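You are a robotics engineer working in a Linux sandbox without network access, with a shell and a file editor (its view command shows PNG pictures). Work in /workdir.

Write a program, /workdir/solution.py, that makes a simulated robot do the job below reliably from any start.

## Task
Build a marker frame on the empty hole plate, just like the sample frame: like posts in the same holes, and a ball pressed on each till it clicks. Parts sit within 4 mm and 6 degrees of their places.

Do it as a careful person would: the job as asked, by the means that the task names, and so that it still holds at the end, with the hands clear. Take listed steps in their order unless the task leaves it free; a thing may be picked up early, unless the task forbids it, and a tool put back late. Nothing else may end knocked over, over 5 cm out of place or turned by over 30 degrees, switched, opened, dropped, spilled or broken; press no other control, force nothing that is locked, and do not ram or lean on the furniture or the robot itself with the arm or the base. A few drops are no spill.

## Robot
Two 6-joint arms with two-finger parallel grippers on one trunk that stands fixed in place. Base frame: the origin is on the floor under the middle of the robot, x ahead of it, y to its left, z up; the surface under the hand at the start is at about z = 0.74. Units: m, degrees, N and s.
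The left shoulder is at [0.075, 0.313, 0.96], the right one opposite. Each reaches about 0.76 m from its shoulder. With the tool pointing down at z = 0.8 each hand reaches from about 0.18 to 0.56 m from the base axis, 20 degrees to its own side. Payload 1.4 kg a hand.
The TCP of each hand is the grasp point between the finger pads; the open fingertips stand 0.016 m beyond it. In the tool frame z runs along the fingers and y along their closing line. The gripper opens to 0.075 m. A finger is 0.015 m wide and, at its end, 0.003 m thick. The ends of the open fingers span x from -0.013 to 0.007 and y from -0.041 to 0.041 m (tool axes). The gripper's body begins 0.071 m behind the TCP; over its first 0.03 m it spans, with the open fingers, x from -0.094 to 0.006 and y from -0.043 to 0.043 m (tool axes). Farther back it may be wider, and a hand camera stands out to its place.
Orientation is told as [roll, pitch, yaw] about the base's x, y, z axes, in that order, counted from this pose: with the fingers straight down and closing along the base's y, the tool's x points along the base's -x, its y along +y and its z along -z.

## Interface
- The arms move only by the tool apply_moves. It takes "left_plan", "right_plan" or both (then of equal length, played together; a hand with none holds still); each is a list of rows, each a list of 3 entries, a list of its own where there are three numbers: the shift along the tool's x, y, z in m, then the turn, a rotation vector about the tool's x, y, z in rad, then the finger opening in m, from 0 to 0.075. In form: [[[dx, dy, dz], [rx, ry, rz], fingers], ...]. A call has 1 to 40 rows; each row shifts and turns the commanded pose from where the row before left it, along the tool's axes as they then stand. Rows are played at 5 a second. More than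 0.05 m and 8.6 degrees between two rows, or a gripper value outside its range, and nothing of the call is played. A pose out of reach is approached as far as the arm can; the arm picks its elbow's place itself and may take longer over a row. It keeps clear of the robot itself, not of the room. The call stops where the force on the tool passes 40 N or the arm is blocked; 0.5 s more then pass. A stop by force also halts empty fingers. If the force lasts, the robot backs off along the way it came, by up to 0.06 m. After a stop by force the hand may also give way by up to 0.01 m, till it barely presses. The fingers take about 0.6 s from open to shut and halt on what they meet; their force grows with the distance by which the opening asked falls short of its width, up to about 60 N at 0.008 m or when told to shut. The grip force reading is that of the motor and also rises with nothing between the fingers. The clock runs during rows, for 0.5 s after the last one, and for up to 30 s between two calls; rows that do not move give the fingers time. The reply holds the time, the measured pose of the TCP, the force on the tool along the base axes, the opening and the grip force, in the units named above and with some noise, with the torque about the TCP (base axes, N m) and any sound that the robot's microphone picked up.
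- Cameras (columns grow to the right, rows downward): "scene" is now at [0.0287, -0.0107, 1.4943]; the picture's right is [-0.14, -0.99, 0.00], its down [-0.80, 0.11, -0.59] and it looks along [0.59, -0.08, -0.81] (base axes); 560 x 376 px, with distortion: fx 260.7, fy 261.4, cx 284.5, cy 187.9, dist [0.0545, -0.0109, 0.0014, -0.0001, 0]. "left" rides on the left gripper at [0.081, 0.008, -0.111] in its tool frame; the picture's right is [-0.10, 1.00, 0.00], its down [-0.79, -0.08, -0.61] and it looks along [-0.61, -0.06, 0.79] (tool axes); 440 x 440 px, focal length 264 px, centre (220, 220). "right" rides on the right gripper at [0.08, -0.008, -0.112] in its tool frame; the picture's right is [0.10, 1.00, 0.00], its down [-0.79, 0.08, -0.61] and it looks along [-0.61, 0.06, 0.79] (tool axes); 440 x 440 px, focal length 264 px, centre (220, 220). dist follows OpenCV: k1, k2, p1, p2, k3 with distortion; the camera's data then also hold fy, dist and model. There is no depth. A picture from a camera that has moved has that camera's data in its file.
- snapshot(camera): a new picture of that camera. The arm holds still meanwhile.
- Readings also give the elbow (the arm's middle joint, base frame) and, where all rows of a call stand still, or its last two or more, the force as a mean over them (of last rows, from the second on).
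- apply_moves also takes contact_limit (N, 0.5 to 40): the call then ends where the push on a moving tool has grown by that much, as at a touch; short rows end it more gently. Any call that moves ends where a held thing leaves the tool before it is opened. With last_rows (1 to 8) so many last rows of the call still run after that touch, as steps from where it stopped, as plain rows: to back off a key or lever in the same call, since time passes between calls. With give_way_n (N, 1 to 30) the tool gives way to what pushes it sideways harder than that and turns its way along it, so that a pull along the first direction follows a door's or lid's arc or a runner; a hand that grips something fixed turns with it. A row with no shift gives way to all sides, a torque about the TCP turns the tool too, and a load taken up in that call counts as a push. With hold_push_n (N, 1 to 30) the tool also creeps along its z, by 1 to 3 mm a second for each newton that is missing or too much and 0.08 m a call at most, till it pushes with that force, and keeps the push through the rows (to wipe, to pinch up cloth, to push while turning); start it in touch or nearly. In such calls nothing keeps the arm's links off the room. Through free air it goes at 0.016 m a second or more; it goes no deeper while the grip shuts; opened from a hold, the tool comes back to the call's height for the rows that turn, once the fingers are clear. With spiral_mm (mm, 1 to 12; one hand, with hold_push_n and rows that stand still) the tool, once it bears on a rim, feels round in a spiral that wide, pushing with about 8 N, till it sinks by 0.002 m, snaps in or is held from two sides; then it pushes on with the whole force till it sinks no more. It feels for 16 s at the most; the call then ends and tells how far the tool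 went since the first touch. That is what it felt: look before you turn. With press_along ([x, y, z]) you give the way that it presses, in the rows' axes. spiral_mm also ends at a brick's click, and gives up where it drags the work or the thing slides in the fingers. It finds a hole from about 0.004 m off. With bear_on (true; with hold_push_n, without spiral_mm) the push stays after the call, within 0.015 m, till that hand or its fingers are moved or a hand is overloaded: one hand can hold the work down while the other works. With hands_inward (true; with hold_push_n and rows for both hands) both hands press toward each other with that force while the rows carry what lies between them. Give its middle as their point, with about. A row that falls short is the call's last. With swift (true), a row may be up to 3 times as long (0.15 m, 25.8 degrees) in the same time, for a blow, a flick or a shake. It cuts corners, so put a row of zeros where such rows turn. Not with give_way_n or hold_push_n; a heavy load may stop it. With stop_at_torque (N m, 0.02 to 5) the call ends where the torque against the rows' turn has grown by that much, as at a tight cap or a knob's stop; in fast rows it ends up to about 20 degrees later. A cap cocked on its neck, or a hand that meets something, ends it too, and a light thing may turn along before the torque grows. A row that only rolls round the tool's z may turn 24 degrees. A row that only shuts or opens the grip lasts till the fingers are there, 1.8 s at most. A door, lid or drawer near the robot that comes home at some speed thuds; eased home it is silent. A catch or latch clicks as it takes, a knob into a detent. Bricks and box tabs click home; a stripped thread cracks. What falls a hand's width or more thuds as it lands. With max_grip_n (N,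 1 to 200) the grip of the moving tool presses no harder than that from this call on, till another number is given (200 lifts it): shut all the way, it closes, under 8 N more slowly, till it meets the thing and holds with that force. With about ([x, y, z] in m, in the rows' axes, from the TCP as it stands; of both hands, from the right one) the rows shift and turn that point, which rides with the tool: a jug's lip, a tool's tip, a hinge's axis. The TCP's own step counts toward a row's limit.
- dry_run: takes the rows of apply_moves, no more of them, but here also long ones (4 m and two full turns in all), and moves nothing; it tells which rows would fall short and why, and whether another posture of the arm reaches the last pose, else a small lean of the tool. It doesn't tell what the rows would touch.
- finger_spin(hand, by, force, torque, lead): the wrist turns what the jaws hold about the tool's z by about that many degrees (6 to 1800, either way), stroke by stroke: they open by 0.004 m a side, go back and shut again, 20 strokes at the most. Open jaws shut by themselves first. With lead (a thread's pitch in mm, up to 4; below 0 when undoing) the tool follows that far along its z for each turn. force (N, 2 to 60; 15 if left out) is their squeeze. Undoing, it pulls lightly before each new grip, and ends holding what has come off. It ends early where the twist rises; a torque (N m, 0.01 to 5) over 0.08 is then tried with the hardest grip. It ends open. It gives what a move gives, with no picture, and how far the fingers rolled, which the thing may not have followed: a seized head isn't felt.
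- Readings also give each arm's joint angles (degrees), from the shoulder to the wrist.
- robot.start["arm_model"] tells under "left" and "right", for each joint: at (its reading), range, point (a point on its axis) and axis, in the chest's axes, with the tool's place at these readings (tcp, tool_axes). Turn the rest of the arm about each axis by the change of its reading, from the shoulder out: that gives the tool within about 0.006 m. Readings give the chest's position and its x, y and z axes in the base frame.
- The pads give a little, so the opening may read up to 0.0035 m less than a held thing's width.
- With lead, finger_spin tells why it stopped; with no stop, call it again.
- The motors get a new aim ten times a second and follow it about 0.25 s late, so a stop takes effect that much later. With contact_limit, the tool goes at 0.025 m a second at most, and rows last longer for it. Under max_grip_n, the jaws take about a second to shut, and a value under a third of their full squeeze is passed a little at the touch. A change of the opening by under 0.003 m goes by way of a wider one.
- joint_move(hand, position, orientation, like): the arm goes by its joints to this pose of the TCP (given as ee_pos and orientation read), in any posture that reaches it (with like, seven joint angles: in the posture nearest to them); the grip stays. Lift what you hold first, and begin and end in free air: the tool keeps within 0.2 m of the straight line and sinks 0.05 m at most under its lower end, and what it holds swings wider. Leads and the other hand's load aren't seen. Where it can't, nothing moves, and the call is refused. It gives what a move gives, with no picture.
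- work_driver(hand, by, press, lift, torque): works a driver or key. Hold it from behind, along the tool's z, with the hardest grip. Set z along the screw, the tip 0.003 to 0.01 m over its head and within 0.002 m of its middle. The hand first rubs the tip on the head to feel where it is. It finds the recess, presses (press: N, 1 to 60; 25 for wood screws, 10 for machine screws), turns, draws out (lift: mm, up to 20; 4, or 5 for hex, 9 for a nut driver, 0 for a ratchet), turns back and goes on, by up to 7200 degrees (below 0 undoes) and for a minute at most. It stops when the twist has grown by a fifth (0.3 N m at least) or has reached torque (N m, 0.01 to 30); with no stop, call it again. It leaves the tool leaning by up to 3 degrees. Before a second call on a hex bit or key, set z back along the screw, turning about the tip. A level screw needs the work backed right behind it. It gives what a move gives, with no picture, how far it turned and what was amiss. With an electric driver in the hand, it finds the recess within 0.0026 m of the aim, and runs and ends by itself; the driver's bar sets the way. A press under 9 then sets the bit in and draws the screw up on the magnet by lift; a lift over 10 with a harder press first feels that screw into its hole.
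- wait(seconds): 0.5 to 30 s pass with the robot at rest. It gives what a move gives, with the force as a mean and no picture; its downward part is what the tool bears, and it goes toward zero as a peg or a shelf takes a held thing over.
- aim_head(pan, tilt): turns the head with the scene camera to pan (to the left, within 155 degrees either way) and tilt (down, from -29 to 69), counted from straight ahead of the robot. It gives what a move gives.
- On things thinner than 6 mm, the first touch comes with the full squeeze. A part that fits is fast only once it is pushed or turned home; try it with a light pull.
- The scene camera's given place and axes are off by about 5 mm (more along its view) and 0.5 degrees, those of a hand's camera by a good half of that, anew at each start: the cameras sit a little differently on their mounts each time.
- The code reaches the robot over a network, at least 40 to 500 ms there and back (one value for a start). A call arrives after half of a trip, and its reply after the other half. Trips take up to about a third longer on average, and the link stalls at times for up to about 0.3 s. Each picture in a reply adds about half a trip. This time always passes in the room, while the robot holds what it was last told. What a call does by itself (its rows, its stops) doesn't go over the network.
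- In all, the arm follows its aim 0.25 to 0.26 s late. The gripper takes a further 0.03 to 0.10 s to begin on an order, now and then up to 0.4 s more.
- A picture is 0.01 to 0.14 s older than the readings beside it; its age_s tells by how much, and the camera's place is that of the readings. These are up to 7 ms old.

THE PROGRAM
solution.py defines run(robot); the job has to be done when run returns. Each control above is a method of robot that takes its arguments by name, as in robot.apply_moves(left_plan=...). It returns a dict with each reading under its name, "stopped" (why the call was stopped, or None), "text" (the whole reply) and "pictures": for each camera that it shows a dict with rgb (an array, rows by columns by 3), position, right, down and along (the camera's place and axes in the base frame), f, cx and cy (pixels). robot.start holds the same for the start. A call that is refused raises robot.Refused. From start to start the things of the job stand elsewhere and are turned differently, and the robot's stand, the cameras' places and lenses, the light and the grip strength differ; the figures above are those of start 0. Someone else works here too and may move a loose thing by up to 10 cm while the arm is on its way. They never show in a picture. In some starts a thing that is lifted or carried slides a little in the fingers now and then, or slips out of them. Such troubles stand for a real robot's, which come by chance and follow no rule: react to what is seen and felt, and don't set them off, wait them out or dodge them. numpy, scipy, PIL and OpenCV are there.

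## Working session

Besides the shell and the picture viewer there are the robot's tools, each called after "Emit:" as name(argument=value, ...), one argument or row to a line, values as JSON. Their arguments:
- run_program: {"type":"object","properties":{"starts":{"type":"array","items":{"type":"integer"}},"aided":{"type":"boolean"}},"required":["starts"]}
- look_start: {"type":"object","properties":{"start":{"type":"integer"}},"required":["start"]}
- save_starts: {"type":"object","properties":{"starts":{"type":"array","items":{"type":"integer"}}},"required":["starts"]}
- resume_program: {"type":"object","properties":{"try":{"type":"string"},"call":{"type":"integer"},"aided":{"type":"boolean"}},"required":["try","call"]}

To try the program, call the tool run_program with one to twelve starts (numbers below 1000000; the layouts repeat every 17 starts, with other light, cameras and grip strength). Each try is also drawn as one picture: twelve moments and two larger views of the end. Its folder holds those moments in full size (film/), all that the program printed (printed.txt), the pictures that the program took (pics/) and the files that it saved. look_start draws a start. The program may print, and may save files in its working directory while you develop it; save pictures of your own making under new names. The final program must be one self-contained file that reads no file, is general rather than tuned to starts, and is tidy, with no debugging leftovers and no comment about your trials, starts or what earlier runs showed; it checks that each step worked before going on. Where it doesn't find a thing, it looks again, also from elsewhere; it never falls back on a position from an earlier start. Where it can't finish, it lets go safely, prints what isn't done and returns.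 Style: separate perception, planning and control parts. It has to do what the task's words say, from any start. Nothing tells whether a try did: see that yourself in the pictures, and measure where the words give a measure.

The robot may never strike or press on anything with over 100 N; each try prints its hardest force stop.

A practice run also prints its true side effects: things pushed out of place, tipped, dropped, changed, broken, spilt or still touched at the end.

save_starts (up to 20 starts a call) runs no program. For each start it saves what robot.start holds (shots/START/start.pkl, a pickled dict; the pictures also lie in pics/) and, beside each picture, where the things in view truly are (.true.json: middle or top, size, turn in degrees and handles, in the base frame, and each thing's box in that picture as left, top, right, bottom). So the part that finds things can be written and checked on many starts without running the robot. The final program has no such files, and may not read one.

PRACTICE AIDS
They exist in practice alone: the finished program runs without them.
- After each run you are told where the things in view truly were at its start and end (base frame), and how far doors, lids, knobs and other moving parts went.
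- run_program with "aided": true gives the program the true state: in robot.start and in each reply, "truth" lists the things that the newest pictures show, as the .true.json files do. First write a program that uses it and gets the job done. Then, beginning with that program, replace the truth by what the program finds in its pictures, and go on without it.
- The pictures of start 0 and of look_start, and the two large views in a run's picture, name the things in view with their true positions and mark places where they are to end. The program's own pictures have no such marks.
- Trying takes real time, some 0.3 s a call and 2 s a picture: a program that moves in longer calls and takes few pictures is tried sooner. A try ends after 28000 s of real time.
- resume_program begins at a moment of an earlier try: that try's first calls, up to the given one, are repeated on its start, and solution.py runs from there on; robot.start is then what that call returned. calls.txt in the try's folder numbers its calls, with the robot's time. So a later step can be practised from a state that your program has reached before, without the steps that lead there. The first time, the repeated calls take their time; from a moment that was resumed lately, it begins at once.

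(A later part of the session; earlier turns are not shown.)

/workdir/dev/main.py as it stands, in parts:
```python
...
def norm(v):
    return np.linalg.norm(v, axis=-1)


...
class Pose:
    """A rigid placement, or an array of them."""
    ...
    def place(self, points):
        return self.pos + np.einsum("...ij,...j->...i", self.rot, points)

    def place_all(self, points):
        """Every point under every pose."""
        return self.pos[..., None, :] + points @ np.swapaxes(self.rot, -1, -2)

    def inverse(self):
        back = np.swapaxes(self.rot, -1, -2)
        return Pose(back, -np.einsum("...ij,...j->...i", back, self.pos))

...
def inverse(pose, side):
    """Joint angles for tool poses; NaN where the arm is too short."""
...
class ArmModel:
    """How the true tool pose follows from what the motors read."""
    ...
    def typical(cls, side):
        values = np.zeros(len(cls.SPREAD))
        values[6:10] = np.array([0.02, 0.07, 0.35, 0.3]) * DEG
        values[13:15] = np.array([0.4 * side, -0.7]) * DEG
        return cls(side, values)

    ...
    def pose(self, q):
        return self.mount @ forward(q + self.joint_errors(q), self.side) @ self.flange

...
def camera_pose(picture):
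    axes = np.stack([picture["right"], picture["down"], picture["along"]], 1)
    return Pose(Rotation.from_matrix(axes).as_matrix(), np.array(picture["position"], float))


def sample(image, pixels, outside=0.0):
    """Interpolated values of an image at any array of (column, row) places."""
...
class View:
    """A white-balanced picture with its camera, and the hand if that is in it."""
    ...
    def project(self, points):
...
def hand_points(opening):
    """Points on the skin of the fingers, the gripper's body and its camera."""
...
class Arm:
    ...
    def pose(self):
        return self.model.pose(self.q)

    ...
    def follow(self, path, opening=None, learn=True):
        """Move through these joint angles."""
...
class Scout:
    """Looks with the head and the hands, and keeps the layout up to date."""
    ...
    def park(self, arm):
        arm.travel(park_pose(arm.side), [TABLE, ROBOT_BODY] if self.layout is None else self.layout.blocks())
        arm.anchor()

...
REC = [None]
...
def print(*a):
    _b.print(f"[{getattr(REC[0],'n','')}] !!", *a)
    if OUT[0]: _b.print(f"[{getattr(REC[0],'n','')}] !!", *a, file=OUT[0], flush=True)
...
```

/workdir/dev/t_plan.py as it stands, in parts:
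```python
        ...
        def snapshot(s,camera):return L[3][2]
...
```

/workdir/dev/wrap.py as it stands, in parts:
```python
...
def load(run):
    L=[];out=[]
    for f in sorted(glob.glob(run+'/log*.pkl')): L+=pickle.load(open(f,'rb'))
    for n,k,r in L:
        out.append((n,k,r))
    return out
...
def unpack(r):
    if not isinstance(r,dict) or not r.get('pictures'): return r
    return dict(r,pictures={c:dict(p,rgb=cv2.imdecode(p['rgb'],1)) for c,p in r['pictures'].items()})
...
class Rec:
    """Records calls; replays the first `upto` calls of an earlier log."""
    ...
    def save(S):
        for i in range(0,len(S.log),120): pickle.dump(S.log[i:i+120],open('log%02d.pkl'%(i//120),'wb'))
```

```bash
cd /workdir; sed -n 421,810p src/p2_see.py
```

```text
    cos, sin = np.cos(angles)[:, None], np.sin(angles)[:, None]
    return centre + radius * (cos * toward + sin * sideways), cos * sideways - sin * toward


def cylinder_outline(eye, part, low, high, radius):
    """The two sides of a cylinder on the part's axis, and a maker of arcs round it."""
    offset = eye - part.origin
    level = offset - dot(offset, part.axis) * part.axis
    toward = unit(level + 1e-9)
    sideways = np.cross(part.axis, toward)
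    edge = np.arccos(min(radius / norm(level), 0.9))
    heights = np.linspace(low + 2 * MM, high - 2 * MM, 4 + int((high - low) / (8 * MM)))
    feet = arc(part.origin, radius, toward, sideways, np.array([-edge, edge]))[0]
    points = (feet[:, None] + heights[:, None] * part.axis).reshape(-1, 3)

    def rim(height, far, angles, rim_radius=radius):
        return arc(part.at(height), rim_radius, -toward if far else toward, sideways,
                   np.array(angles) * DEG)

    return (points, np.broadcast_to(part.axis, points.shape)), rim


def outline(eye, part, viewpoint):
    """The edges of a part as (contrast, points, tangents, a point on their bright side).

    Which edges there are follows from viewpoint, the eye's height along the part's axis.
    """
    kind = part.kind
    whole, flanks = np.linspace(-65, 65, 11), [-70, -56, -42, 42, 56, 70]
    if kind is BALL:
        ray = part.origin - eye
        shrink = kind.radius / norm(ray)
        limb = arc(part.origin - unit(ray) * kind.radius * shrink,
                   kind.radius * np.sqrt(1 - shrink ** 2), *across(unit(ray)),
                   np.arange(40) * 9 * DEG)
        neck = -np.sqrt(kind.radius ** 2 - SOCKET_RADIUS ** 2)
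        sides, rim = cylinder_outline(eye, part, -kind.below, neck, SOCKET_RADIUS)
        inner = part.at((neck - kind.below) / 2)
        return [("any", *limb, part.origin), ("dark", *sides, inner),
                ("dark", *rim(-kind.below, viewpoint < -kind.below, whole), inner),
                ("dark", *rim(neck, False, whole[2:-2]), part.at(-2 * kind.below))]
    sides, rim = cylinder_outline(eye, part, 0, kind.body, kind.radius)
    over, under = viewpoint > kind.body, viewpoint < 0
    pieces = [(*sides, part.middle),
              (*rim(BEVEL, under, flanks if under else whole), part.middle),
              (*rim(kind.body - BEVEL, over, flanks if over else whole), part.middle)]
    return [(kind.colour, *piece) for piece in pieces]


def clear_of_itself(eye, part, contrast, points):
    """Whether points of a ball's outline are not hidden by its own sphere or socket."""
    if part.kind is not BALL:
        return np.ones(len(points), bool)
    offsets = points - part.origin
    if contrast == "any":
        return angle_between(offsets, -part.axis) > 44 * DEG
    rays = unit(points - eye)
    behind = dot(offsets, rays)
    return (behind < -1 * MM) | (norm(offsets - rays * behind[:, None]) > BALL.radius + 1.2 * MM)


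def find_edges(view, contrast, pixels, normals, reach):
    """Along each normal: how far off the strongest fitting edge lies, and if there is one."""
    steps = spread(reach + 1.5, 0.25)
    profile = sample(view.contrast[contrast], pixels[:, None] + normals[:, None] * steps[:, None])
    fall = profile[:, :-4] - profile[:, 4:]
    energy = norm(fall) if contrast == "any" else np.maximum(fall, 0)
    steps = steps[2:-2]
    peak = np.argmax(energy * np.exp(-0.5 * (steps / (reach + 0.5)) ** 2) * (np.abs(steps) <= reach), 1)
    strength = energy[np.arange(len(peak)), peak]
    weight = (np.clip(energy - 0.5 * strength[:, None], 0, None) + 1e-9) \
        * (np.abs(steps - steps[peak][:, None]) <= 1.5)
    found = strength > (0.07 if contrast == "dark" else 0.035)
    if contrast == "dark":
        within = pixels + normals * (steps[peak][:, None] - 2)
        found &= sample(view.likeness["dark"], within) > 0.6
    return weight @ steps / weight.sum(1), found


@dataclass(frozen=True)
class Doubt:
    """How far a guess may be off: across, sideways and along its axis, and in two leans."""
    shift: tuple
    lean: tuple


def fit_part(view, guess, doubt, sideways=None, start=None, reaches=(4, 2.5, 1.5)):
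    """Fit a part's outline to the picture.  Returns it and the share of edges that agree."""
    sideways = across(guess.axis)[0] if sideways is None else sideways
    forth = unit(np.cross(sideways, guess.axis))
    frame = np.array([forth, np.cross(guess.axis, forth), guess.axis])
    shift, lean = np.array(doubt.shift), np.array(doubt.lean)
    viewpoint = dot(view.eye - guess.origin, guess.axis)

    def placed(values):
        return Part(guess.kind, guess.origin + (values[:3] * shift) @ frame,
                    unit(guess.axis + (values[3:5] * lean) @ frame[:2]))

    values = np.zeros(6)
    if start is not None:
        values[:3] = frame @ (start.origin - guess.origin) / shift
        values[3:5] = frame[:2] @ start.axis / max(dot(start.axis, guess.axis), 0.3) / lean
    for reach in reaches:
        part = placed(values)
        seen, normals, usable, found = [], [], [], []
        for contrast, points, tangents, inner in outline(view.eye, part, viewpoint):
            pixels = view.project(points)
            normal = unit((view.project(points + 1e-4 * tangents) - pixels)[:, ::-1] * [1, -1])
            normal *= np.sign(dot(normal, pixels - view.project(inner)))[:, None]
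            offset, there = find_edges(view, contrast, pixels, normal, reach)
            seen.append(pixels + normal * offset[:, None])
            normals.append(normal)
            found.append(there)
            shown = view.shows(points, 1.2 * MM) & clear_of_itself(view.eye, part, contrast, points)
            usable.append(shown & (there | (contrast != "dark")))
        seen, normals, usable, found = map(np.concatenate, (seen, normals, usable, found))
        good = usable & found
        if good.sum() < 6:
            return guess, 0.0

        def gaps(trial):
            points = np.vstack([piece[1] for piece in outline(view.eye, placed(trial), viewpoint)])
            fringe = 0.15 * trial[5] - GLOW if guess.kind is BALL else COLOUR_FRINGE + 0.3 * trial[5]
            return dot(view.project(points[good]) - seen[good], normals[good]) - fringe

        def misfit(trial):
            gap = gaps(trial)
            softened = gap / (1 + (gap / (0.35 * reach)) ** 2) ** 0.4
            return np.concatenate([softened / (0.2 * np.sqrt(good.sum() / 8)), trial])

        values = least_squares(misfit, values, diff_step=None, method="lm").x
    return placed(values), np.sum(np.abs(gaps(values)) < 0.7) / usable.sum()


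def measure_resting(view, part):
    """Refine a part that stands or lies at a known height; also tells how well it fits."""
    if part.upright:
        fitted, agreement = fit_part(view, part, Doubt((4 * MM, 4 * MM, 3 * MM), (0.1 * DEG, 0.1 * DEG)))
    else:
        fitted, agreement = fit_part(view, part, Doubt((3 * MM, 4 * MM, 4 * MM), (0.1 * DEG, 8 * DEG)),
                                     unit(np.cross(UP, part.axis)))
    return replace(part, origin=view.at_height(fitted.origin, part.origin[Z]), axis=fitted.axis), agreement


def pinpoint(far_eye, far_point, near_eye, near_point):
    """The point on the near line of sight that best suits the far one and the height given."""
    far_ray, near_ray = unit(far_point - far_eye), unit(near_point - near_eye)
    slopes = np.r_[np.cross(far_ray, near_ray) / (0.7 * MM), near_ray[Z] / (0.9 * MM)]
    misses = np.r_[np.cross(far_ray, far_point - near_point) / (0.7 * MM), 0]
    return near_point + near_ray * (slopes @ misses) / (slopes @ slopes)


def socket_votes(view, middle, plates):
    """For each of BALL_AXES, how well the black round a ball suits a socket that points so."""
    ray = unit(middle - view.eye)
    plane = np.array(across(ray))
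    offsets = grid_of(*[spread(23 * MM, 1 * MM)] * 2)
    points = middle + offsets @ plane
    known = view.shows(points)
    on_ball = norm(offsets) < BALL.radius
    for plate in plates:
        for z in (TABLE_Z, PLATE_Z):
            known &= on_ball | ~covers(plate_middle(plate), PLATE_HALF, view.at_height(points, z), 3 * MM)
    r, g, b = sample(view.rgb, view.project(points)).T
    light = (r + g + b) / 3
    black = (ramp(light / max(np.percentile(light[on_ball], 80), 0.05), 0.47, 0.18)
             * ramp((g - (r + b) / 2) / np.maximum(light, 0.25), 0.21, 0.1))

    pointing = -BALL_AXES @ plane.T
    sine, cosine = norm(pointing)[:, None], (BALL_AXES @ ray)[:, None]
    along = unit(pointing) @ offsets.T
    aside = (unit(pointing)[:, ::-1] * [1, -1]) @ offsets.T
    bulge = np.abs(cosine) * np.sqrt(np.maximum(SOCKET_RADIUS ** 2 - aside ** 2, 0))
    socket = ((np.abs(aside) < SOCKET_RADIUS) & (along > 10 * MM * sine - bulge)
              & (along < BALL.below * sine + bulge) & (~on_ball | (cosine > 0)))
    return socket @ ((black - 0.33) * known) + 9 * (BALL_TILTS <= LYING_BALL_TILT)


def stud_end_first(view, post):
    """Turn a lying post's axis so that it runs from the broad foot to the thin stud."""
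    def stub_width(end, outward):
        sideways = unit(np.cross(outward, end - view.eye))
        along, aside = np.meshgrid(np.linspace(7, 14, 8) * MM, spread(9 * MM, 0.5 * MM))
        points = end + along[..., None] * outward + aside[..., None] * sideways
        colours = sample(view.contrast["any"], view.project(points))
        ground = np.linspace(colours[:3].mean(0), colours[-3:].mean(0), len(colours))
        return np.mean(np.minimum(norm(colours - ground), 0.15) * (np.abs(aside) < 4.5 * MM))

    top = post.at(post.kind.body)
    if stub_width(post.origin, -post.axis) >= stub_width(top, post.axis):
        return post
    return Part(post.kind, top, -post.axis)


def settle_ball(view, ball, votes, support, plates):
    """Tell from a ball's size and socket, and from earlier votes, what it rests on and how."""
    middle = fit_part(view, ball, Doubt((15 * MM,) * 3, (0.1 * DEG,) * 2))[0].origin
    floors = np.array([support(point) for point in middle + 12 * MM * heading(np.arange(8) * 45 * DEG)])
    standing, lying = (min(floors + lift - middle[Z], key=abs) for lift in (BALL.below, BALL.radius))
    odds = min((lying / (3.5 * MM)) ** 2, 4) - min((standing / (3.5 * MM)) ** 2, 4)
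    votes = votes + socket_votes(view, middle, plates) + 2.5 * odds * (BALL_TILTS == 0)
    miss = lying if votes.argmax() else standing
    height = middle[Z] + miss * (-5 * MM < miss < 16 * MM)
    note(None, "settle", middle[Z] / MM, odds, miss / MM, "margin", votes[0] - votes[1:].max())  # dbg
    return Part(BALL, view.at_height(middle, height), BALL_AXES[votes.argmax()], votes)


def study_part(view, guess, support, known, plates):
    """Find a part near a guess in a hand camera's picture, and how it stands or lies."""
    kind = guess.kind
    likeness = likeness_without(view, kind, known)
    floor = (lambda _: guess.origin[Z] - BALL.below) if kind is BALL else support
    seed = spot_part(view, kind, guess.middle, 22 * MM, 1.5 * MM, floor, likeness)[0][1].middle
    options = [(0.0, None)]
    for score, part in spot_part(view, kind, seed, 5 * MM, 0.6 * MM, floor, likeness):
        if score > 0.45:
            if kind is BALL:
                unmoved = norm(part.origin - guess.origin) < 13 * MM
                part = settle_ball(view, part, unmoved * guess.votes, support, plates)
            elif not part.upright:
                part = stud_end_first(view, part)
            part, agreement = measure_resting(view, part)
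            note(None, "study", score, agreement, part)  # dbg
            if agreement > 0.35:
                options.append((score + 2 * agreement, part))
    return max(options, key=score_of)[1]


def refit_held(view, guess):
    """The held part as the picture shows it, also if it has slid; None if it is not there."""
    sideways = view.tool.rot[:, Y]
    part, agreement = fit_part(view, guess, Doubt((3 * MM, 1 * MM, 3 * MM), (1 * DEG, 0.5 * DEG)), sideways)
    if agreement < 0.5:
        slide = unit(np.cross(sideways, guess.origin - view.eye))
        starts = [replace(guess, origin=guess.origin + way * slide) for way in spread(9 * MM, 3 * MM)]
        part, agreement = max((fit_part(view, guess, Doubt((6 * MM, 1 * MM, 6 * MM), (4 * DEG, 0.5 * DEG)),
                                        sideways, start) for start in starts), key=lambda fit: fit[1])
        note(None, "WIDE REFIT", agreement, (part.origin - guess.origin) / MM, angle_between(part.axis, guess.axis) / DEG)  # dbg
    note(None, "refit", agreement)  # dbg
    return part if agreement > 0.4 else None


def find_post(view, guess, reach):
    """A post in its hole, which may lean a little; None if it does not show there."""
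    post, agreement = fit_part(view, guess, Doubt((reach, reach, 0.05 * MM), (1.5 * DEG, 1.5 * DEG)))
    note(None, "post", agreement, (post.at(post.kind.body) - guess.at(post.kind.body)) / MM)  # dbg
    return post if agreement > 0.25 else None


def colour_cover(view, part):
    """The share of a post's body or a ball that shows its colour; NaN if it is hidden."""
    ray = unit(part.middle - view.eye)
    sideways = unit(np.cross(part.axis, ray)) * part.kind.radius
    lengthwise = np.cross(ray, sideways) if part.kind is BALL else part.axis * part.kind.body / 2
    pattern = grid_of(np.linspace(-0.7, 0.7, 7), [-0.4, 0, 0.4])
    points = part.middle + pattern @ np.array([lengthwise, sideways])
    shown = view.shows(points)
    if shown.mean() < 0.6:
        return np.nan
    return sample(view.likeness[part.kind.colour], view.project(points[shown])).mean()


def read_pattern(view, plate):
    """The kind of post in each hole of a finished frame."""
    pattern = {}
    for hole in range(len(HOLES)):
        scores = [colour_cover(view, seated(kind, plate, hole))
                  * colour_cover(view, seated(BALL, plate, hole, kind)) for kind in POSTS]
        if np.nan_to_num(scores).max() > 0.12:
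            pattern[hole] = POSTS[np.nanargmax(scores)]
    return pattern


def find_loose_parts(view, support, known, plates, clutter):
    """The posts and balls that stand or lie about on the table, other than those known."""
    ground = view.likeness["green"] + view.likeness["beige"]
    ring = heading(np.arange(16) * 22.5 * DEG) * 24 * MM
    marks = np.array([plate.place(CORNER_MARK) for plate in plates])
    parts = []
    for kind in (*POSTS, BALL):
        for score, part in spot_parts(view, kind, support, known):
            behind = view.at_height(part.middle, TABLE_Z)
            on_plate = any(covers(plate_middle(plate), PLATE_HALF, point)
                           for plate in plates for point in (behind, part.middle))
            if (score > (0.55 if kind is BALL else 0.45)
                    and (on_plate or sample(ground, view.project(part.middle + ring)).mean() > 0.3)
                    and norm(marks - view.at_height(part.middle, PLATE_Z)).min() > 13 * MM
                    and not any(covers(pose, half, behind, 4 * MM) for pose, half in clutter)):
                parts.append(part)
    return parts


def find_fingertip(view, sign):
    """The pixel of one fingertip in front of the plain table, or None."""
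    tip = FINGER_TIP * [1, sign, 1] + [0, sign * view.opening / 2, 0]
    expected, root = view.project(view.tool.place(np.array([tip, tip + np.array([-5.5, 3 * sign, -20]) * MM])))
    forth = unit(expected - root)
    aside = forth[::-1] * [-1, 1]
    along, side = np.arange(-32, 24, 0.25), np.arange(-22, 22, 0.25)
    patch = sample(view.rgb, expected + along[:, None, None] * forth + side[:, None] * aside)[..., 1]
    finger, table = np.percentile(patch, 3), np.median(patch[-40:])
    labels = cv2.connectedComponents((patch < (finger + table) / 2).astype(np.uint8))[1]
    if table < 0.6 or not labels[0].any():
        return None
    rows, columns = np.nonzero(labels == np.bincount(labels[0][labels[0] > 0]).argmax())
    end = rows > rows.max() - 12
    if not 140 < end.sum() < 330 or rows.max() > len(along) - 16:
        return None
    return (expected + forth * (along[0] + 0.25 * (rows[end].mean() + 5))
            + aside * (side[0] + 0.25 * columns[end].mean()))


def camera_shift(view):
    """How far a hand's camera sits from its given place (tool frame), by the fingertips."""
    pixels = [find_fingertip(view, sign) for sign in (-1, 1)]
    if any(pixel is None for pixel in pixels):
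        return None
    rays = view.rays(np.array(pixels)) @ view.tool.rot
    span = np.array([0, view.opening + 2 * FINGER_TIP[Y], 0])
    depths = np.linalg.lstsq(np.stack([-rays[0], rays[1]], 1), span, rcond=None)[0]
    tips = rays * depths[:, None]
    shift = FINGER_TIP * [1, 0, 1] - tips.mean(0) - view.tool.inverse().place(view.eye)
    return shift if norm(tips[1] - tips[0] - span) < 1 * MM and norm(shift) < 14 * MM else None


# =============================================================================
# Perception: the arms' true poses
# =============================================================================

class Calibration:
    """A Kalman filter over both arms' errors and the plate's place, fed by plate sights."""
    SIGHT_NOISE = np.diag(np.repeat([0.6 * MM, 0.12 * DEG], 3) ** 2)

    def __init__(self):
        size = len(ArmModel.SPREAD)
        self.slots = {side: slice(i * size, (i + 1) * size) for i, side in enumerate(SIDES.values())}
        self.state = np.concatenate([ArmModel.typical(side).values for side in self.slots] + [np.zeros(3)])
        self.covariance = np.diag(np.concatenate([ArmModel.SPREAD] * 2 + [np.ones(3)]) ** 2)
        self.models = {}
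        self._publish()

    def _publish(self):
        self.models = {side: ArmModel(side, self.state[slot].copy()) for side, slot in self.slots.items()}

    @staticmethod
    def _plate_of(state):
        return level_pose(state[-3], state[-2], PLATE_Z, state[-1])

    @property
    def plate(self):
        return self._plate_of(self.state)

    def place_plate(self, pose, shift=10 * MM, swing=1.5 * DEG):
        """Start afresh from a rough pose of the plate."""
        self.state[-3:] = pose.pos[X], pose.pos[Y], pose.yaw
        self.covariance[-3:, :] = self.covariance[:, -3:] = 0
        self.loosen_plate(shift, swing)

    def loosen_plate(self, shift, swing):
        self.covariance[-3:, -3:] += np.diag([shift, shift, swing]) ** 2

    def learn(self, side, q, tool, sight):
        """Take in a sight of the plate, made with joints q while the tool was thought at tool."""
        plate_in_tool = tool.inverse() @ sight.pose

        def misfit(state):
            seen = ArmModel(side, state[self.slots[side]]).pose(q) @ plate_in_tool
            plate = self._plate_of(state)
            return np.concatenate([seen.pos - plate.pos, turn_vector(seen.rot @ plate.rot.T)])

        def slopes(state):
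            here = misfit(state)
            return here, np.array([misfit(state + step) - here for step in 1e-6 * np.eye(len(state))]).T / 1e-6

        noise = sight.covariance + self.SIGHT_NOISE
        error, slope = slopes(self.state)
        if error @ np.linalg.solve(slope @ self.covariance @ slope.T + noise, error) > 30:
            self.loosen_plate(30 * MM, 10 * DEG)
        state = self.state
        for _ in range(2):
            gain = self.covariance @ slope.T @ np.linalg.inv(slope @ self.covariance @ slope.T + noise)
            state = self.state - gain @ (error + slope @ (self.state - state))
            error, slope = slopes(state)
        keep = np.eye(len(state)) - gain @ slope
        self.covariance = keep @ self.covariance @ keep.T + gain @ noise @ gain.T
        self.state = state
        self._publish()
```

```bash
cd /workdir; cat dev/n.sh dev/tr.py dev/shot.py dev/dbg.py dev/stub_main.py dev/wrap.py; ps aux | grep harvest | head
```

```text
#!/bin/bash
# n.sh RUN from to [exclude-regex]
awk -v a=$2 -v b=$3 '{n=substr($1,2)+0; if(n>=a&&n<=b)print}' /workdir/runs/$1/notes.txt | grep -Ev "holder|${4:-survey}" | cut -c1-${W:-150}
import sys;sys.path.insert(0,'/workdir/dev');import wrap,glob
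L=wrap.load(sorted(glob.glob('/workdir/runs/'+sys.argv[1]))[0])
for n in map(int,sys.argv[2].split(',')):
    while not(isinstance(L[n][2],dict) and L[n][2].get('truth')):n-=1
    print(n,L[n][0])
    for t in L[n][2]['truth']:
        if len(sys.argv)<4 or any(a in t['name'] for a in sys.argv[3:]):print('  ',t['name'],t.get('centre') or t.get('top'),t.get('tilt'),t.get('yaw',t.get('turn')),t.get('size'))
"""shot.py RUN n,n,.. [scale] : the pictures taken at or before these calls, side by side"""
import sys;sys.path.insert(0,'/workdir/dev');import wrap,glob,cv2,numpy as np
L=wrap.load(sorted(glob.glob('/workdir/runs/'+sys.argv[1]))[0]);ims=[];sc=float(sys.argv[3]) if len(sys.argv)>3 else 1
for n in map(int,sys.argv[2].split(',')):
    while not(isinstance(L[n][2],dict) and L[n][0]=='snapshot'):n-=1
    p=wrap.unpack(L[n][2])['pictures'][L[n][1]['camera']]['rgb'][...,::-1]
    if p.shape[0]==440:p=p[::-1,::-1]
    p=cv2.resize(np.ascontiguousarray(p),None,fx=sc,fy=sc,interpolation=cv2.INTER_CUBIC);cv2.putText(p,str(n),(5,20),0,0.6,(0,0,255),2);ims.append(p)
h=max(i.shape[0] for i in ims);ims=[np.pad(i,((0,h-i.shape[0]),(0,0),(0,0))) for i in ims]
cv2.imwrite('/workdir/dev/v/m.png',np.hstack(ims))


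# ---- development only
np.set_printoptions(precision=2, suppress=True, linewidth=220)
REC = [None]
import sys as _sys, builtins as _b
OUT = [None]
def print(*a):
    _b.print(f"[{getattr(REC[0],'n','')}] !!", *a)
    if OUT[0]: _b.print(f"[{getattr(REC[0],'n','')}] !!", *a, file=OUT[0], flush=True)
def _fmt(a):
    if isinstance(a, Part): return f"{a.kind.name[0]}@{np.round(a.origin*1000,1)}" + ("" if a.tilt < 0.01 else f"ax{a.axis}")
    if isinstance(a, (float, np.floating)): return f"{a:.2f}"
    return str(a)
def note(arm, tag, *a):
    R = REC[0]; x = ""
    if R is None: return
    if arm is not None:
        r = arm.reply
        if tag in ('dipped', 'sunk', 'pushed', 'gripped', 'gap', 'down'): x = f" F={np.round(arm.force)} w={arm.width*1000:.1f} {r.get('heard') or ''}"
    _b.print(f"[{getattr(R,'n','')}]{'' if arm is None else arm.name[0]} {tag}", *map(_fmt, a), x, file=OUT[0] or _sys.stdout, flush=True)
def note_truth(arm, slot):
    T = getattr(REC[0], 'truth', None)
    if not T: return
    p = arm.held.moved(arm.pose).middle
    note(None, "      truth", [(t['name'][:6], t['centre'], t['tilt']) for t in T if t['name'] == 'hole plate' or (t['name'].endswith(('post', 'ball')) and norm(np.array(t['centre'][:2]) - p[:2]) < 0.02)], "thought", np.round(p, 4).tolist())
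import sys,shutil,importlib.util; sys.path.insert(0,'/workdir/dev')
import wrap
def run(robot):
    shutil.copy('/workdir/dev/main.py','main_used.py')
    import main
    R=main.REC[0]=wrap.Rec(robot); main.OUT[0]=open('notes.txt','w')
    try: main.run(R)
    finally: R.save()
import pickle,glob,cv2,os,numpy as np
class Refused(Exception): pass
def load(run):
    L=[];out=[]
    for f in sorted(glob.glob(run+'/log*.pkl')): L+=pickle.load(open(f,'rb'))
    for n,k,r in L:
        out.append((n,k,r))
    return out
def pack(r):
    if not isinstance(r,dict) or not r.get('pictures'): return r
    return dict(r,pictures={c:dict(p,rgb=cv2.imencode('.png',p['rgb'],[cv2.IMWRITE_PNG_COMPRESSION,1])[1]) for c,p in r['pictures'].items()})
def unpack(r):
    if not isinstance(r,dict) or not r.get('pictures'): return r
    return dict(r,pictures={c:dict(p,rgb=cv2.imdecode(p['rgb'],1)) for c,p in r['pictures'].items()})
class End(BaseException): pass
class Rec:
    """Records calls; replays the first `upto` calls of an earlier log."""
    def __init__(S,robot,run=None,upto=None):
        S.robot=robot;S.Refused=robot.Refused if robot else Refused
        S.old=load(run) if run else []
        if upto is not None:S.old=S.old[:upto+1]
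        S.start=unpack(S.old[0][2]) if S.old else robot.start
        S.log=[('start',{},pack(dict(S.start)))];S.truth=None
    @property
    def n(S): return len(S.log)-1
    def __getattr__(S,name):
        def f(**k):
            if len(S.log)<len(S.old):
                n,k0,r=S.old[len(S.log)]
                if n!=name: raise End(f'replay diverged at {len(S.log)}: {n} vs {name}')
                S.log.append((n,k0,r));r=unpack(r)
                if isinstance(r,str): raise S.Refused(r)
            else:
                if S.robot is None: raise End('end of log')
                try: r=getattr(S.robot,name)(**k)
                except S.Refused as e:
                    S.log.append((name,k,str(e)));raise
                S.log.append((name,k,pack(r)))
            if r.get('truth') is not None:S.truth=r['truth']
            return r
        return f
    def save(S):
        for i in range(0,len(S.log),120): pickle.dump(S.log[i:i+120],open('log%02d.pkl'%(i//120),'wb'))
agent     4228  0.0  0.0   4320  2644 ?        S    15:38   0:00 grep harvest
```

```bash
cd /workdir; W=200 bash dev/n.sh 021_start27 240 285; echo; W=200 bash dev/n.sh 021_start32 395 445
```

```text
[245] MOVE -1 b@[ 655.6 -203.9  752. ]ax[-0.61  0.74  0.29] ball at D1 -27.85 32.27 False None 
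[247] settle 755.99 -0.02 -3.99 margin -92.32 
[247] study 1.00 0.88 b@[ 655.  -205.3  752. ]ax[-0.71  0.64  0.29] 
[249]r at 0.88 b@[ 657.2 -207.6  752. ]ax[-0.71  0.64  0.29] [-2.78  1.61  0.77] 
[249]r steer [4.39 0.06 0.75] 
[250]r steer [ 4.24 -0.01  1.17] 
[251]r steer [4.49 0.12 0.82] 
[252]r steer [3.88 0.46 0.35] 
[254]r at 0.88 b@[ 657.2 -207.8  752. ]ax[-0.71  0.64  0.29] [-2.76  1.6   0.77] 
[254]r steer [3.97 0.49 0.43] 
[255]r steer [3.91 0.51 0.52] 
[256]r steer [4.4  0.24 1.44] 
[257]r steer [4.57 0.3  0.28] 
[259]r at 0.93 b@[ 656.3 -205.1  752. ]ax[-0.71  0.64  0.29] [-1.48  0.85  0.41] 
[259]r steer [ 5.04 -0.89 -0.08] 
[260]r steer [ 4.47 -0.45 -1.39] 
[261]r steer [ 4.51 -0.26  0.03] 
[262]r CREEP [-0.12  0.67 -1.1   0.29 -0.19 -0.27] 
[262]r steer [ 1.53  3.46 -0.81] 
[265]r at 0.93 b@[ 657.2 -206.8  752. ]ax[-0.71  0.64  0.29] [-2.66  1.51  0.72] 
[265]r steer [ 1.82 -0.28  1.22] 
[266]r steer [ 2.48 -0.37 -0.33] 
[267]r STOPPED stopped in row 5 (right hand): the force on the tool passed its limit at 40 N (the readings are from after the stop); the commanded pose is now the measured one t: 439.0 left_ee_pos: [0
[267]r CREEP [ 0.11  1.01 -0.83  0.11  0.1   0.05] 
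[267]r steer [-4.2   2.47  0.54] 
[269]r steer [0.67 2.46 0.26] 
[270] settle 753.80 -2.87 -1.80 margin -142.96 
[270]r gripping [1.76 0.45 8.56] [ 0.47  0.13 -0.87] 
[271]r gripped  F=[ 0. -0. -1.] w=22.7 
[272]r SET DOWN b@[ 300. -120.  760.] 1.10 
[274] refit 0.96 
[274]r held [-0.81 -0.15 -0.51] size cue z 4.32 view 10.68 
[275]r down [-1.43 -1.85 -0.18]  F=[-1. -2.  1.] w=22.7 
[281] MOVE -1 b@[ 426. -172.  760.] ball at B2 30.00 1.78 True None 
[283] settle 758.00 2.61 2.00 margin 37.70 
[283] study 1.00 0.77 b@[ 424.8 -169.1  760. ] 
[285]r at 0.68 b@[ 425.5 -168.2  760. ] [-0.85 -0.39  0.44] 
[285]r steer [-0.5 -2.1  0.6] 

[395] refit 0.53 
[395]r held [-0.72  0.62 -0.43] size cue z -0.05 view 73.17 
[396]r down [ 0.58  1.64 -1.1 ]  F=[-2.  0.  4.] w=22.4 
[402] MOVE -1 b@[ 320. -160.  752.]ax[0.45 0.84 0.3 ] ball at C3 36.78 15.65 False None 
[404] settle 752.51 -3.98 -0.51 margin -47.78 
[404] study 1.00 0.86 b@[ 318.5 -160.2  752. ]ax[0.47 0.83 0.29] 
[405]r OFF [-0.16  1.65  0.55 -0.65  0.01 -0.14] 
[406]r at 0.77 b@[ 318.6 -160.2  752. ]ax[0.47 0.83 0.29] [-0. -0. -0.] 
[406]r steer [13.28 -0.88  1.2 ] 
[408]r steer [13.57 -0.94  1.64] 
[409]r steer [13.57 -1.04  1.57] 
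[410]r steer [13.73 -0.55  1.68] 
[411]r CREEP [-0.    0.24 -0.47  0.06  0.02 -0.02] 
[412]r at 0.75 b@[ 318.8 -160.   752. ]ax[0.47 0.83 0.29] [-0.   -0.   -0.02] 
[412]r steer [14.23  0.95  1.59] 
[414]r steer [15.31  1.25  2.59] 
[415]r CREEP [-0.15  0.53 -1.2   0.98  0.04 -0.03] 
[415]r steer [17.1   1.99  1.66] 
[417]r CREEP [ 0.09  0.43 -0.95  0.9  -0.02 -0.  ] 
[417]r steer [18.86  2.18  2.21] 
[419]r CREEP [ 0.03  0.34 -0.77  0.97  0.03 -0.01] 
[420]r at 0.80 b@[ 318.8 -160.4  752. ]ax[0.49 0.82 0.29] [-0. -0. -0.] 
[420]r steer [20.56  1.53  2.6 ] 
[422]r CREEP [ 0.06  0.33 -0.69  1.   -0.01  0.01] 
[422]r steer [21.72  0.19  2.94] 
[424]r CREEP [ 0.04  0.86 -1.9   1.91  0.02 -0.01] 
[424]r steer [24.98 -0.05  3.12] 
[426]r CREEP [ 0.15  0.41 -0.81  0.91  0.03 -0.01] 
[426]r steer [26.41 -0.44  3.82] 
[428]r CREEP [ 0.14  0.86 -1.77  1.42 -0.03 -0.  ] 
[429]r at 0.84 b@[ 318.6 -160.5  752. ]ax[0.47 0.83 0.29] [0.01 0.01 0.04] 
[429]r steer [29.44  1.07  4.63] 
[431]r CREEP [ 0.32  0.79 -1.44  0.87 -0.03  0.03] 
[431]r steer [31.63  3.4   6.44] 
[433]r CREEP [ 0.62  3.91 -0.82  0.46  0.06 -0.02] 
[433]r steer [13.08  4.14  9.32] 
[435]r CREEP [ 0.2   0.58 -0.95  1.04  0.39  0.31] 
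[435]r steer [14.27  3.61  9.45] 
[437]r CREEP [ 0.26  0.72 -1.1   1.11  0.56  0.61] 
[437] settle 746.32 -1.36 5.68 margin -86.22 
[437]r gripping [ 4.9  -5.24 22.48] [-0.5  -0.03 -0.87] 
[439]r gripped  F=[-0. -0. -0.] w=0.0 
[439] !! the fingers missed the ball
```

```bash
cd /workdir; cat > dev/gaps.py <<'E'
"""gaps.py RUN n,n : lowest points of hand per the motors' reading, and things near"""
import sys;sys.path.insert(0,'/workdir/dev');import wrap,glob,numpy as np
import main as M
from scipy.spatial.transform import Rotation
L=wrap.load(sorted(glob.glob('/workdir/runs/'+sys.argv[1]))[0]); name=sys.argv[2]
for n in map(int,sys.argv[3].split(',')):
    r=L[n][2]
    rot=Rotation.from_euler('xyz',r[name+'_orientation'],degrees=True).as_matrix()@M.TOOL_DOWN
    P=M.Pose(rot,np.array(r[name+'_ee_pos']))
    pts=M.hand_points(round(r[name+'_opening'],3)); w=P.place_all(pts)
    i=np.argsort(w[:,2])[:2]
    print(n,L[n][0],'pos',P.pos*1000,'toolz',rot[:,2],'F',r[name+'_force'],'q',r[name+'_joint angles'],'elbow',r[name+'_elbow'])
    for nm,m in (('finger',pts[:,2]>-0.065),('body',(pts[:,2]<-0.065)&(pts[:,0]<0.02)),('cam',pts[:,0]>0.02)):
        j=np.flatnonzero(m)[w[m,2].argmin()]; print('     ',nm,pts[j]*1000,w[j]*1000)
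E
python3 dev/gaps.py 021_start27 right 249,257,261,267; python3 dev/gaps.py 021_start32 right 404,406,412,424; python3 dev/tr.py 021_start27 249 holder plate tray box ball; python3 dev/tr.py 021_start32 406
```

```text
249 snapshot
   hole plate [0.485, 0.077, 0.75] 0 93.0 [0.204, 0.154, 0.02]
   marker ball [0.499, -0.127, 0.768] 0 91.0 [0.024, 0.024, 0.032]
   marker ball [0.427, 0.154, 0.82] 1 19.0 [0.024, 0.024, 0.032]
   marker ball [0.5, -0.223, 0.756] 0 48.0 [0.024, 0.024, 0.032]
   marker ball [0.606, 0.0, 0.756] 0 112.0 [0.024, 0.024, 0.032]
   marker ball [0.42, -0.167, 0.756] 0 131.0 [0.024, 0.024, 0.032]
   marker ball [0.651, -0.205, 0.751] 73 -143.0 [0.024, 0.024, 0.032]
   ball holder [0.514, -0.137, 0.748] 0 -82.0 [0.128, 0.094, 0.017]
   post holder [0.45, 0.298, 0.75] 0 -121.0 [0.128, 0.094, 0.02]
406 snapshot
   hole plate [0.494, 0.068, 0.75] 0 31.0 [0.204, 0.154, 0.02]
   medium post [0.534, 0.154, 0.779] 0 -109.0 [0.013, 0.013, 0.068]
   medium post [0.474, 0.06, 0.779] 0 -119.0 [0.013, 0.013, 0.068]
   long post [0.405, 0.078, 0.788] 0 -81.0 [0.013, 0.013, 0.086]
   long post [0.491, 0.129, 0.788] 0 -70.0 [0.013, 0.013, 0.086]
   marker ball [0.474, 0.06, 0.82] 1 50.0 [0.024, 0.024, 0.032]
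   marker ball [0.405, 0.078, 0.838] 1 109.0 [0.024, 0.024, 0.032]
   marker ball [0.586, 0.069, 0.802] 0 -82.0 [0.024, 0.024, 0.032]
   marker ball [0.534, 0.154, 0.82] 0 173.0 [0.024, 0.024, 0.032]
   marker ball [0.319, -0.164, 0.751] 73 -26.0 [0.024, 0.024, 0.032]
   marker ball [0.461, -0.005, 0.802] 6 168.0 [0.024, 0.024, 0.032]
   ball holder [0.525, -0.14, 0.748] 0 -90.0 [0.128, 0.094, 0.017]
   post holder [0.49, 0.277, 0.75] 0 -90.0 [0.128, 0.094, 0.02]Traceback (most recent call last):
  File "/workdir/dev/gaps.py", line 8, in <module>
    rot=Rotation.from_euler('xyz',r[name+'_orientation'],degrees=True).as_matrix()@M.TOOL_DOWN
                                  ~^^^^^^^^^^^^^^^^^^^^^
KeyError: 'right_orientation'
Traceback (most recent call last):
  File "/workdir/dev/gaps.py", line 8, in <module>
    rot=Rotation.from_euler('xyz',r[name+'_orientation'],degrees=True).as_matrix()@M.TOOL_DOWN
                                  ~^^^^^^^^^^^^^^^^^^^^^
KeyError: 'right_orientation'
```

```bash
cd /workdir; sed -i "s/    r=L\[n\]\[2\]/    while name+'_orientation' not in L[n][2]: n-=1\n    r=L[n][2]/" dev/gaps.py; python3 dev/gaps.py 021_start27 right 249,257,261,267; python3 dev/gaps.py 021_start32 right 404,406,412,424; python3 dev/shot.py 021_start32 404,406,429 1.2
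```

```text
248 apply_moves pos [ 648.8 -201.9  760.5] toolz [ 0.58 -0.37 -0.73] F [2.5, 0.1, 1.8] q [15.3, 66.8, 0.0, 57.7, 23.2, 120.6, 40.2] elbow [0.313, -0.2325, 1.0625]
      finger [  7. -25.  16.] [ 640.01 -225.77  743.68]
      body [  6. -44. -71.] [ 579.86 -209.81  807.38]
      cam [ 100.  -27. -105.] [ 513.17 -144.42  767.91]
257 apply_moves pos [ 649.1 -202.4  760.9] toolz [ 0.58 -0.38 -0.73] F [-0.1, 0.4, 0.6] q [15.3, 66.9, 0.0, 57.6, 23.2, 121.0, 40.2] elbow [0.3146, -0.228, 1.065]
      finger [  7. -25.  16.] [ 640.24 -226.32  744.19]
      body [  6. -44. -71.] [ 580.09 -209.82  807.76]
      cam [ 100.  -27. -105.] [ 513.68 -144.39  767.91]
261 apply_moves pos [ 648.9 -200.9  760.4] toolz [ 0.58 -0.37 -0.73] F [-0.3, 0.5, 0.4] q [15.3, 66.9, 0.0, 57.6, 23.2, 120.4, 40.2] elbow [0.3159, -0.2297, 1.0637]
      finger [  7. -25.  16.] [ 640.17 -224.74  743.5 ]
      body [  6. -44. -71.] [ 579.98 -209.12  807.25]
      cam [ 100.  -27. -105.] [ 513.14 -143.76  767.98]
267 apply_moves pos [ 648.2 -201.4  753.5] toolz [ 0.56 -0.38 -0.73] F [-3.0, -0.3, 4.7] q [15.4, 68.5, 0.0, 55.7, 24.5, 120.9, 39.9] elbow [0.3159, -0.2298, 1.0592]
      finger [ 7. 25. 16.] [ 666.75 -183.77  736.91]
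      body [  6.  44. -71.] [ 628.69 -135.5   801.35]
      cam [ 100.   27. -105.] [542.45 -98.98 762.49]
403 apply_moves pos [ 323.8 -155.2  834.5] toolz [-0.29 -0.51 -0.81] F [-0.1, -0.7, -0.6] q [38.5, 54.2, 0.0, 75.3, 84.4, 102.8, -18.8] elbow [0.2456, -0.1527, 1.1142]
      finger [  1. -28.  16.] [ 343.26 -177.66  821.95]
      body [-94. -44. -71.] [419.39 -73.52 836.38]
      cam [  62.  -27. -105.] [ 353.77 -158.59  955.7 ]
405 apply_moves pos [ 326.1 -149.7  770.4] toolz [-0.28 -0.49 -0.83] F [-1.5, -0.7, 0.6] q [38.4, 61.8, 0.0, 75.4, 75.2, 102.0, -17.6] elbow [0.2592, -0.1428, 1.0862]
      finger [ 1. 25. 16.] [ 299.59 -145.57  757.66]
      body [-94.  44. -71.] [347.74 -25.94 775.69]
      cam [  62.   27. -105.] [ 306.5  -128.72  891.95]
411 apply_moves pos [ 327.5 -148.1  769.9] toolz [-0.28 -0.49 -0.83] F [-0.7, 0.2, 0.7] q [38.5, 62.2, 0.0, 74.8, 75.4, 102.0, -17.6] elbow [0.2602, -0.1444, 1.0808]
      finger [ 1. 25. 16.] [ 301.01 -144.03  757.1 ]
      body [-94.  44. -71.] [348.79 -24.28 775.33]
      cam [  62.   27. -105.] [ 307.59 -127.27  891.42]
424 apply_moves pos [ 330.4 -144.3  779.3] toolz [-0.31 -0.52 -0.8 ] F [-0.8, -0.5, 1.7] q [38.7, 64.8, 0.0, 68.9, 81.5, 102.0, -17.6] elbow [0.2626, -0.1377, 1.0732]
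      finger [  1. -25.  16.] [ 346.69 -165.77  766.81]
      body [-94. -44. -71.] [427.46 -64.35 778.87]
      cam [  62.  -27. -105.] [ 361.94 -146.73  900.12]
```

View /workdir/dev/v/m.png

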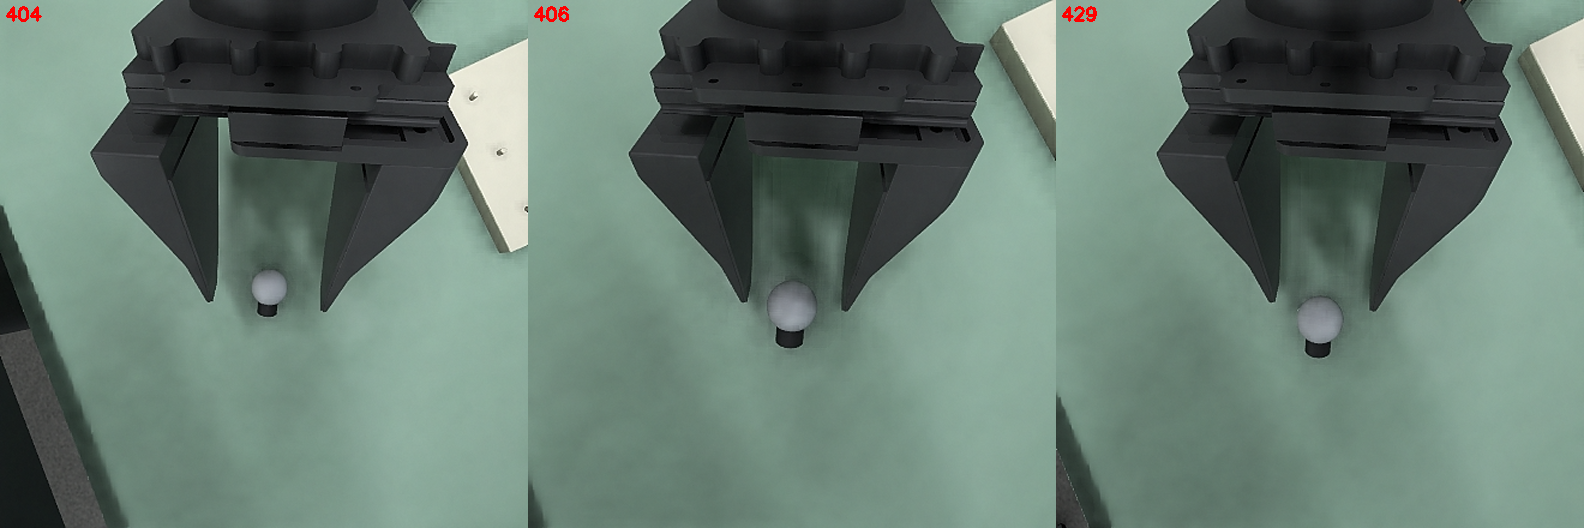

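```bash
cd /workdir; cat > dev/near.py <<'E'
"""near.py RUN hand n,n : true things in the tool frame (by the motors' reading)"""
import sys;sys.path.insert(0,'/workdir/dev');import wrap,glob,numpy as np
import main as M
from scipy.spatial.transform import Rotation
L=wrap.load(sorted(glob.glob('/workdir/runs/'+sys.argv[1]))[0]); name=sys.argv[2]
for n in map(int,sys.argv[3].split(',')):
    T={}
    m=n
    while name+'_orientation' not in L[n][2]: n-=1
    r=L[n][2]
    while not(isinstance(L[m][2],dict) and L[m][2].get('truth')):m-=1
    rot=Rotation.from_euler('xyz',r[name+'_orientation'],degrees=True).as_matrix()@M.TOOL_DOWN
    P=M.Pose(rot,np.array(r[name+'_ee_pos'])).inverse()
    print(n,m)
    for t in L[m][2]['truth']:
        c=np.array(t.get('centre') or t.get('top')); l=P.place(c)*1000
        if np.linalg.norm(l)<220: print('   ',t['name'],c,t.get('tilt'),'tool',np.round(l))
E
python3 dev/near.py 021_start32 right 402,404,406,412,429,445;python3 dev/near.py 021_start27 right 249,257,265
```

```text
401 402
403 404
    marker ball [ 0.32 -0.16  0.75] 73 tool [-41.  -1.  73.]
    marker ball [ 0.46 -0.01  0.8 ] 0 tool [-175.  -45.  -88.]
    ball holder [ 0.53 -0.14  0.75] 0 tool [-140. -169.    4.]
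405 406
    marker ball [ 0.32 -0.16  0.75] 73 tool [ 2. -1. 25.]
    marker ball [ 0.46 -0.01  0.8 ] 6 tool [-142.  -43. -135.]
    ball holder [ 0.53 -0.14  0.75] 0 tool [-103. -166.  -43.]
411 412
    marker ball [ 0.32 -0.16  0.75] 73 tool [ 4. -1. 26.]
    marker ball [ 0.46 -0.    0.8 ] 8 tool [-140.  -43. -134.]
    ball holder [ 0.53 -0.14  0.75] 0 tool [-101. -166.  -41.]
428 429
    marker ball [ 0.32 -0.16  0.75] 73 tool [ 1. -1. 40.]
    marker ball [0.46 0.   0.8 ] 26 tool [-136.  -44. -132.]
    ball holder [ 0.53 -0.14  0.75] 0 tool [ -96. -168.  -35.]
445 445
248 249
    marker ball [ 0.5  -0.13  0.77] 0 tool [ 116.  -20. -120.]
    marker ball [ 0.5  -0.22  0.76] 0 tool [  84. -100.  -75.]
    marker ball [0.61 0.   0.76] 0 tool [112. 144. -96.]
    marker ball [ 0.65 -0.2   0.75] 73 tool [ 4. -2.  9.]
    ball holder [ 0.51 -0.14  0.75] 0 tool [116. -21. -93.]
257 257
    marker ball [ 0.5  -0.13  0.77] 0 tool [ 116.  -21. -121.]
    marker ball [ 0.5  -0.22  0.76] 0 tool [  84. -100.  -75.]
    marker ball [0.61 0.   0.76] 0 tool [112. 144. -97.]
    marker ball [ 0.65 -0.2   0.75] 73 tool [ 5. -1.  9.]
    ball holder [ 0.51 -0.14  0.75] 0 tool [117. -21. -93.]
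264 265
    marker ball [ 0.5  -0.13  0.77] 0 tool [ 116.  -21. -120.]
    marker ball [ 0.5  -0.22  0.76] 0 tool [ 83. -99. -74.]
    marker ball [0.61 0.   0.76] 0 tool [109. 145. -96.]
    marker ball [ 0.65 -0.2   0.75] 73 tool [ 1. -2.  8.]
    ball holder [ 0.51 -0.14  0.75] 0 tool [115. -20. -92.]
```

```bash
cd /workdir; ls runs/021_start32 runs/021_start32/film; python3 -c "
from PIL import Image;import glob
for f in sorted(glob.glob('runs/021_start32/film/*')):print(f,Image.open(f).size)"
```

```text
runs/021_start32:
calls.txt
film
film.png
log00.pkl
log01.pkl
log02.pkl
log03.pkl
log04.pkl
main_used.py
notes.txt
pics
printed.txt
solution.py

runs/021_start32/film:
00_0s.png
01_32s.png
02_85s.png
03_133s.png
04_213s.png
05_305s.png
06_460s.png
07_529s.png
08_619s.png
09_711s.png
10_824s.png
11_965s.png
runs/021_start32/film/00_0s.png (640, 400)
runs/021_start32/film/01_32s.png (640, 400)
runs/021_start32/film/02_85s.png (640, 400)
runs/021_start32/film/03_133s.png (640, 400)
runs/021_start32/film/04_213s.png (640, 400)
runs/021_start32/film/05_305s.png (640, 400)
runs/021_start32/film/06_460s.png (640, 400)
runs/021_start32/film/07_529s.png (640, 400)
runs/021_start32/film/08_619s.png (640, 400)
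runs/021_start32/film/09_711s.png (640, 400)
runs/021_start32/film/10_824s.png (640, 400)
runs/021_start32/film/11_965s.png (640, 400)
```

```bash
cd /workdir; cat > dev/e6.py <<'E'
import sys,shutil; sys.path.insert(0,'/workdir/dev')
import wrap,numpy as np
def run(robot):
    import main as M
    R=M.REC[0]=wrap.Rec(robot)
    try:
        S=M.Scout(R); a=S.arms[-1]; l=S.arms[1]
        S.park(l); S.park(a)
        R.aim_head(pan=-15,tilt=50)
        def go(q,op=None):
            q=np.array(q)*M.DEG; n=int(np.abs(q-a.q).max()/(4*M.DEG))+2
            a.follow(np.linspace(a.q,q,n)[1:],op); R.snapshot(camera='scene')
        go([20,25,110,-45,90,0],0.05)
        for roll in (45,90,-45,-90): go([20,25,110,-45,90,roll])
        for roll in (-90,0,90): go([0,25,110,-45,150,roll])
        for roll in (90,0,-90): go([30,25,110,-45,30,roll])
        go([20,25,100,30,90,0],0.075)
    finally: R.save()
E
cp dev/e6.py solution.py
```

```text
(no output)
```

Emit:
run_program(
  starts=[0],
  aided=true,
)

```text
start 0: the program ran to its end; ended at 77 s after 31 calls; force stops 0; side effects: none; picture: runs/022_start0/film.png
truly, at the start (base frame, m): hole plate middle [0.501, 0.048, 0.75], turned -36.0 degrees; short post middle [0.348, 0.238, 0.765], turned -143.0 degrees; short post middle [0.47, 0.349, 0.765], turned -22.0 degrees; medium post middle [0.473, 0.251, 0.779], turned -87.0 degrees; medium post middle [0.521, 0.295, 0.779], turned -87.0 degrees; long post middle [0.525, 0.211, 0.788], turned -87.0 degrees; long post middle [0.523, 0.253, 0.788], turned -87.0 degrees; marker ball middle [0.408, -0.104, 0.756], turned 20.0 degrees; marker ball middle [0.518, -0.107, 0.756], turned -175.0 degrees; marker ball middle [0.636, -0.2,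 0.756], turned 129.0 degrees; marker ball middle [0.409, -0.27, 0.756], turned -151.0 degrees; marker ball middle [0.532, -0.297, 0.756], turned -126.0 degrees; marker ball middle [0.431, -0.174, 0.756], turned -30.0 degrees; post holder middle [0.498, 0.252, 0.75], turned -87.0 degrees; ball holder middle [0.525, -0.19, 0.748], turned -90.0 degrees
truly, at the end (base frame, m): hole plate middle [0.501, 0.048, 0.75], turned -36.0 degrees; short post middle [0.348, 0.238, 0.765], turned -143.0 degrees; short post middle [0.47, 0.349, 0.765], turned -22.0 degrees; medium post middle [0.473, 0.251, 0.779], turned -87.0 degrees; medium post middle [0.521, 0.295, 0.779], turned -87.0 degrees; long post middle [0.525, 0.211, 0.788], turned -87.0 degrees; long post middle [0.523, 0.253, 0.788], turned -87.0 degrees; marker ball middle [0.408, -0.104, 0.756], turned 20.0 degrees; marker ball middle [0.518, -0.107, 0.756], turned -175.0 degrees; marker ball middle [0.636, -0.2, 0.756], turned 129.0 degrees; marker ball middle [0.409, -0.27, 0.756], turned -151.0 degrees; marker ball middle [0.532, -0.297, 0.756], turned -126.0 degrees; marker ball middle [0.431, -0.174, 0.756], turned -30.0 degrees; ball holder middle [0.525, -0.19, 0.748], turned -90.0 degrees; post holder middle [0.498, 0.252, 0.75], turned -87.0 degrees
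```

```bash
cd /workdir; cat > dev/r19.py <<'E'
import sys;sys.path.insert(0,'/workdir/dev');import wrap,glob,numpy as np,cv2
import main as M
from scipy.spatial.transform import Rotation
L=wrap.load('/workdir/runs/022_start0');name='right';ims=[]
for n,(k,a,r) in enumerate(L):
    if k=='snapshot':
        m=n
        while name+'_orientation' not in L[m][2]: m-=1
        rr=L[m][2]; q=np.delete(rr['right_joint angles'],2)*M.DEG
        P=M.ArmModel.typical(-1).pose(q)
        p=wrap.unpack(r)['pictures']['scene']; V=M.View(p,M.camera_pose(p),M.TABLE_COLOUR)
        # rectify onto the tool plane most facing the camera
        e=P.inverse().place(V.eye); ax=1 if abs(e[1])>abs(e[0]+0.044) else 0
        u,z=np.meshgrid(np.arange(-190,150,0.7),np.arange(-290,40,0.7))
        pts=np.stack([u,0*u,z] if ax==1 else [0*u-44,u+20,z],-1)*1e-3
        im=M.sample(p['rgb'].astype(np.float32),V.project(P.place(pts)))
        im=np.ascontiguousarray((np.clip(im/255,0,1)**0.6*255).astype(np.uint8)[...,::-1])
        hp=M.hand_points(round(rr['right_opening'],3)); d=hp-e; t=((0 if ax==1 else -0.044)-e[ax])/d[:,ax]; h=(e+d*t[:,None])*1000
        for w in h: cv2.circle(im,(int(((w[0] if ax==1 else w[1]-20)+190)/0.7),int((w[2]+290)/0.7)),1,(0,0,255),-1)
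        cv2.putText(im,f"{n} {'xz' if ax else 'yz'} eye {np.round(e*1000)}",(5,15),0,0.5,(255,255,0),1)
        ims.append(im)
ims+= [0*ims[0]]*(12-len(ims))
cv2.imwrite('/workdir/dev/v/m.png',np.vstack([np.hstack(ims[i:i+4]) for i in (0,4,8)]))
E
python3 dev/r19.py
```

```text
(no output)
```

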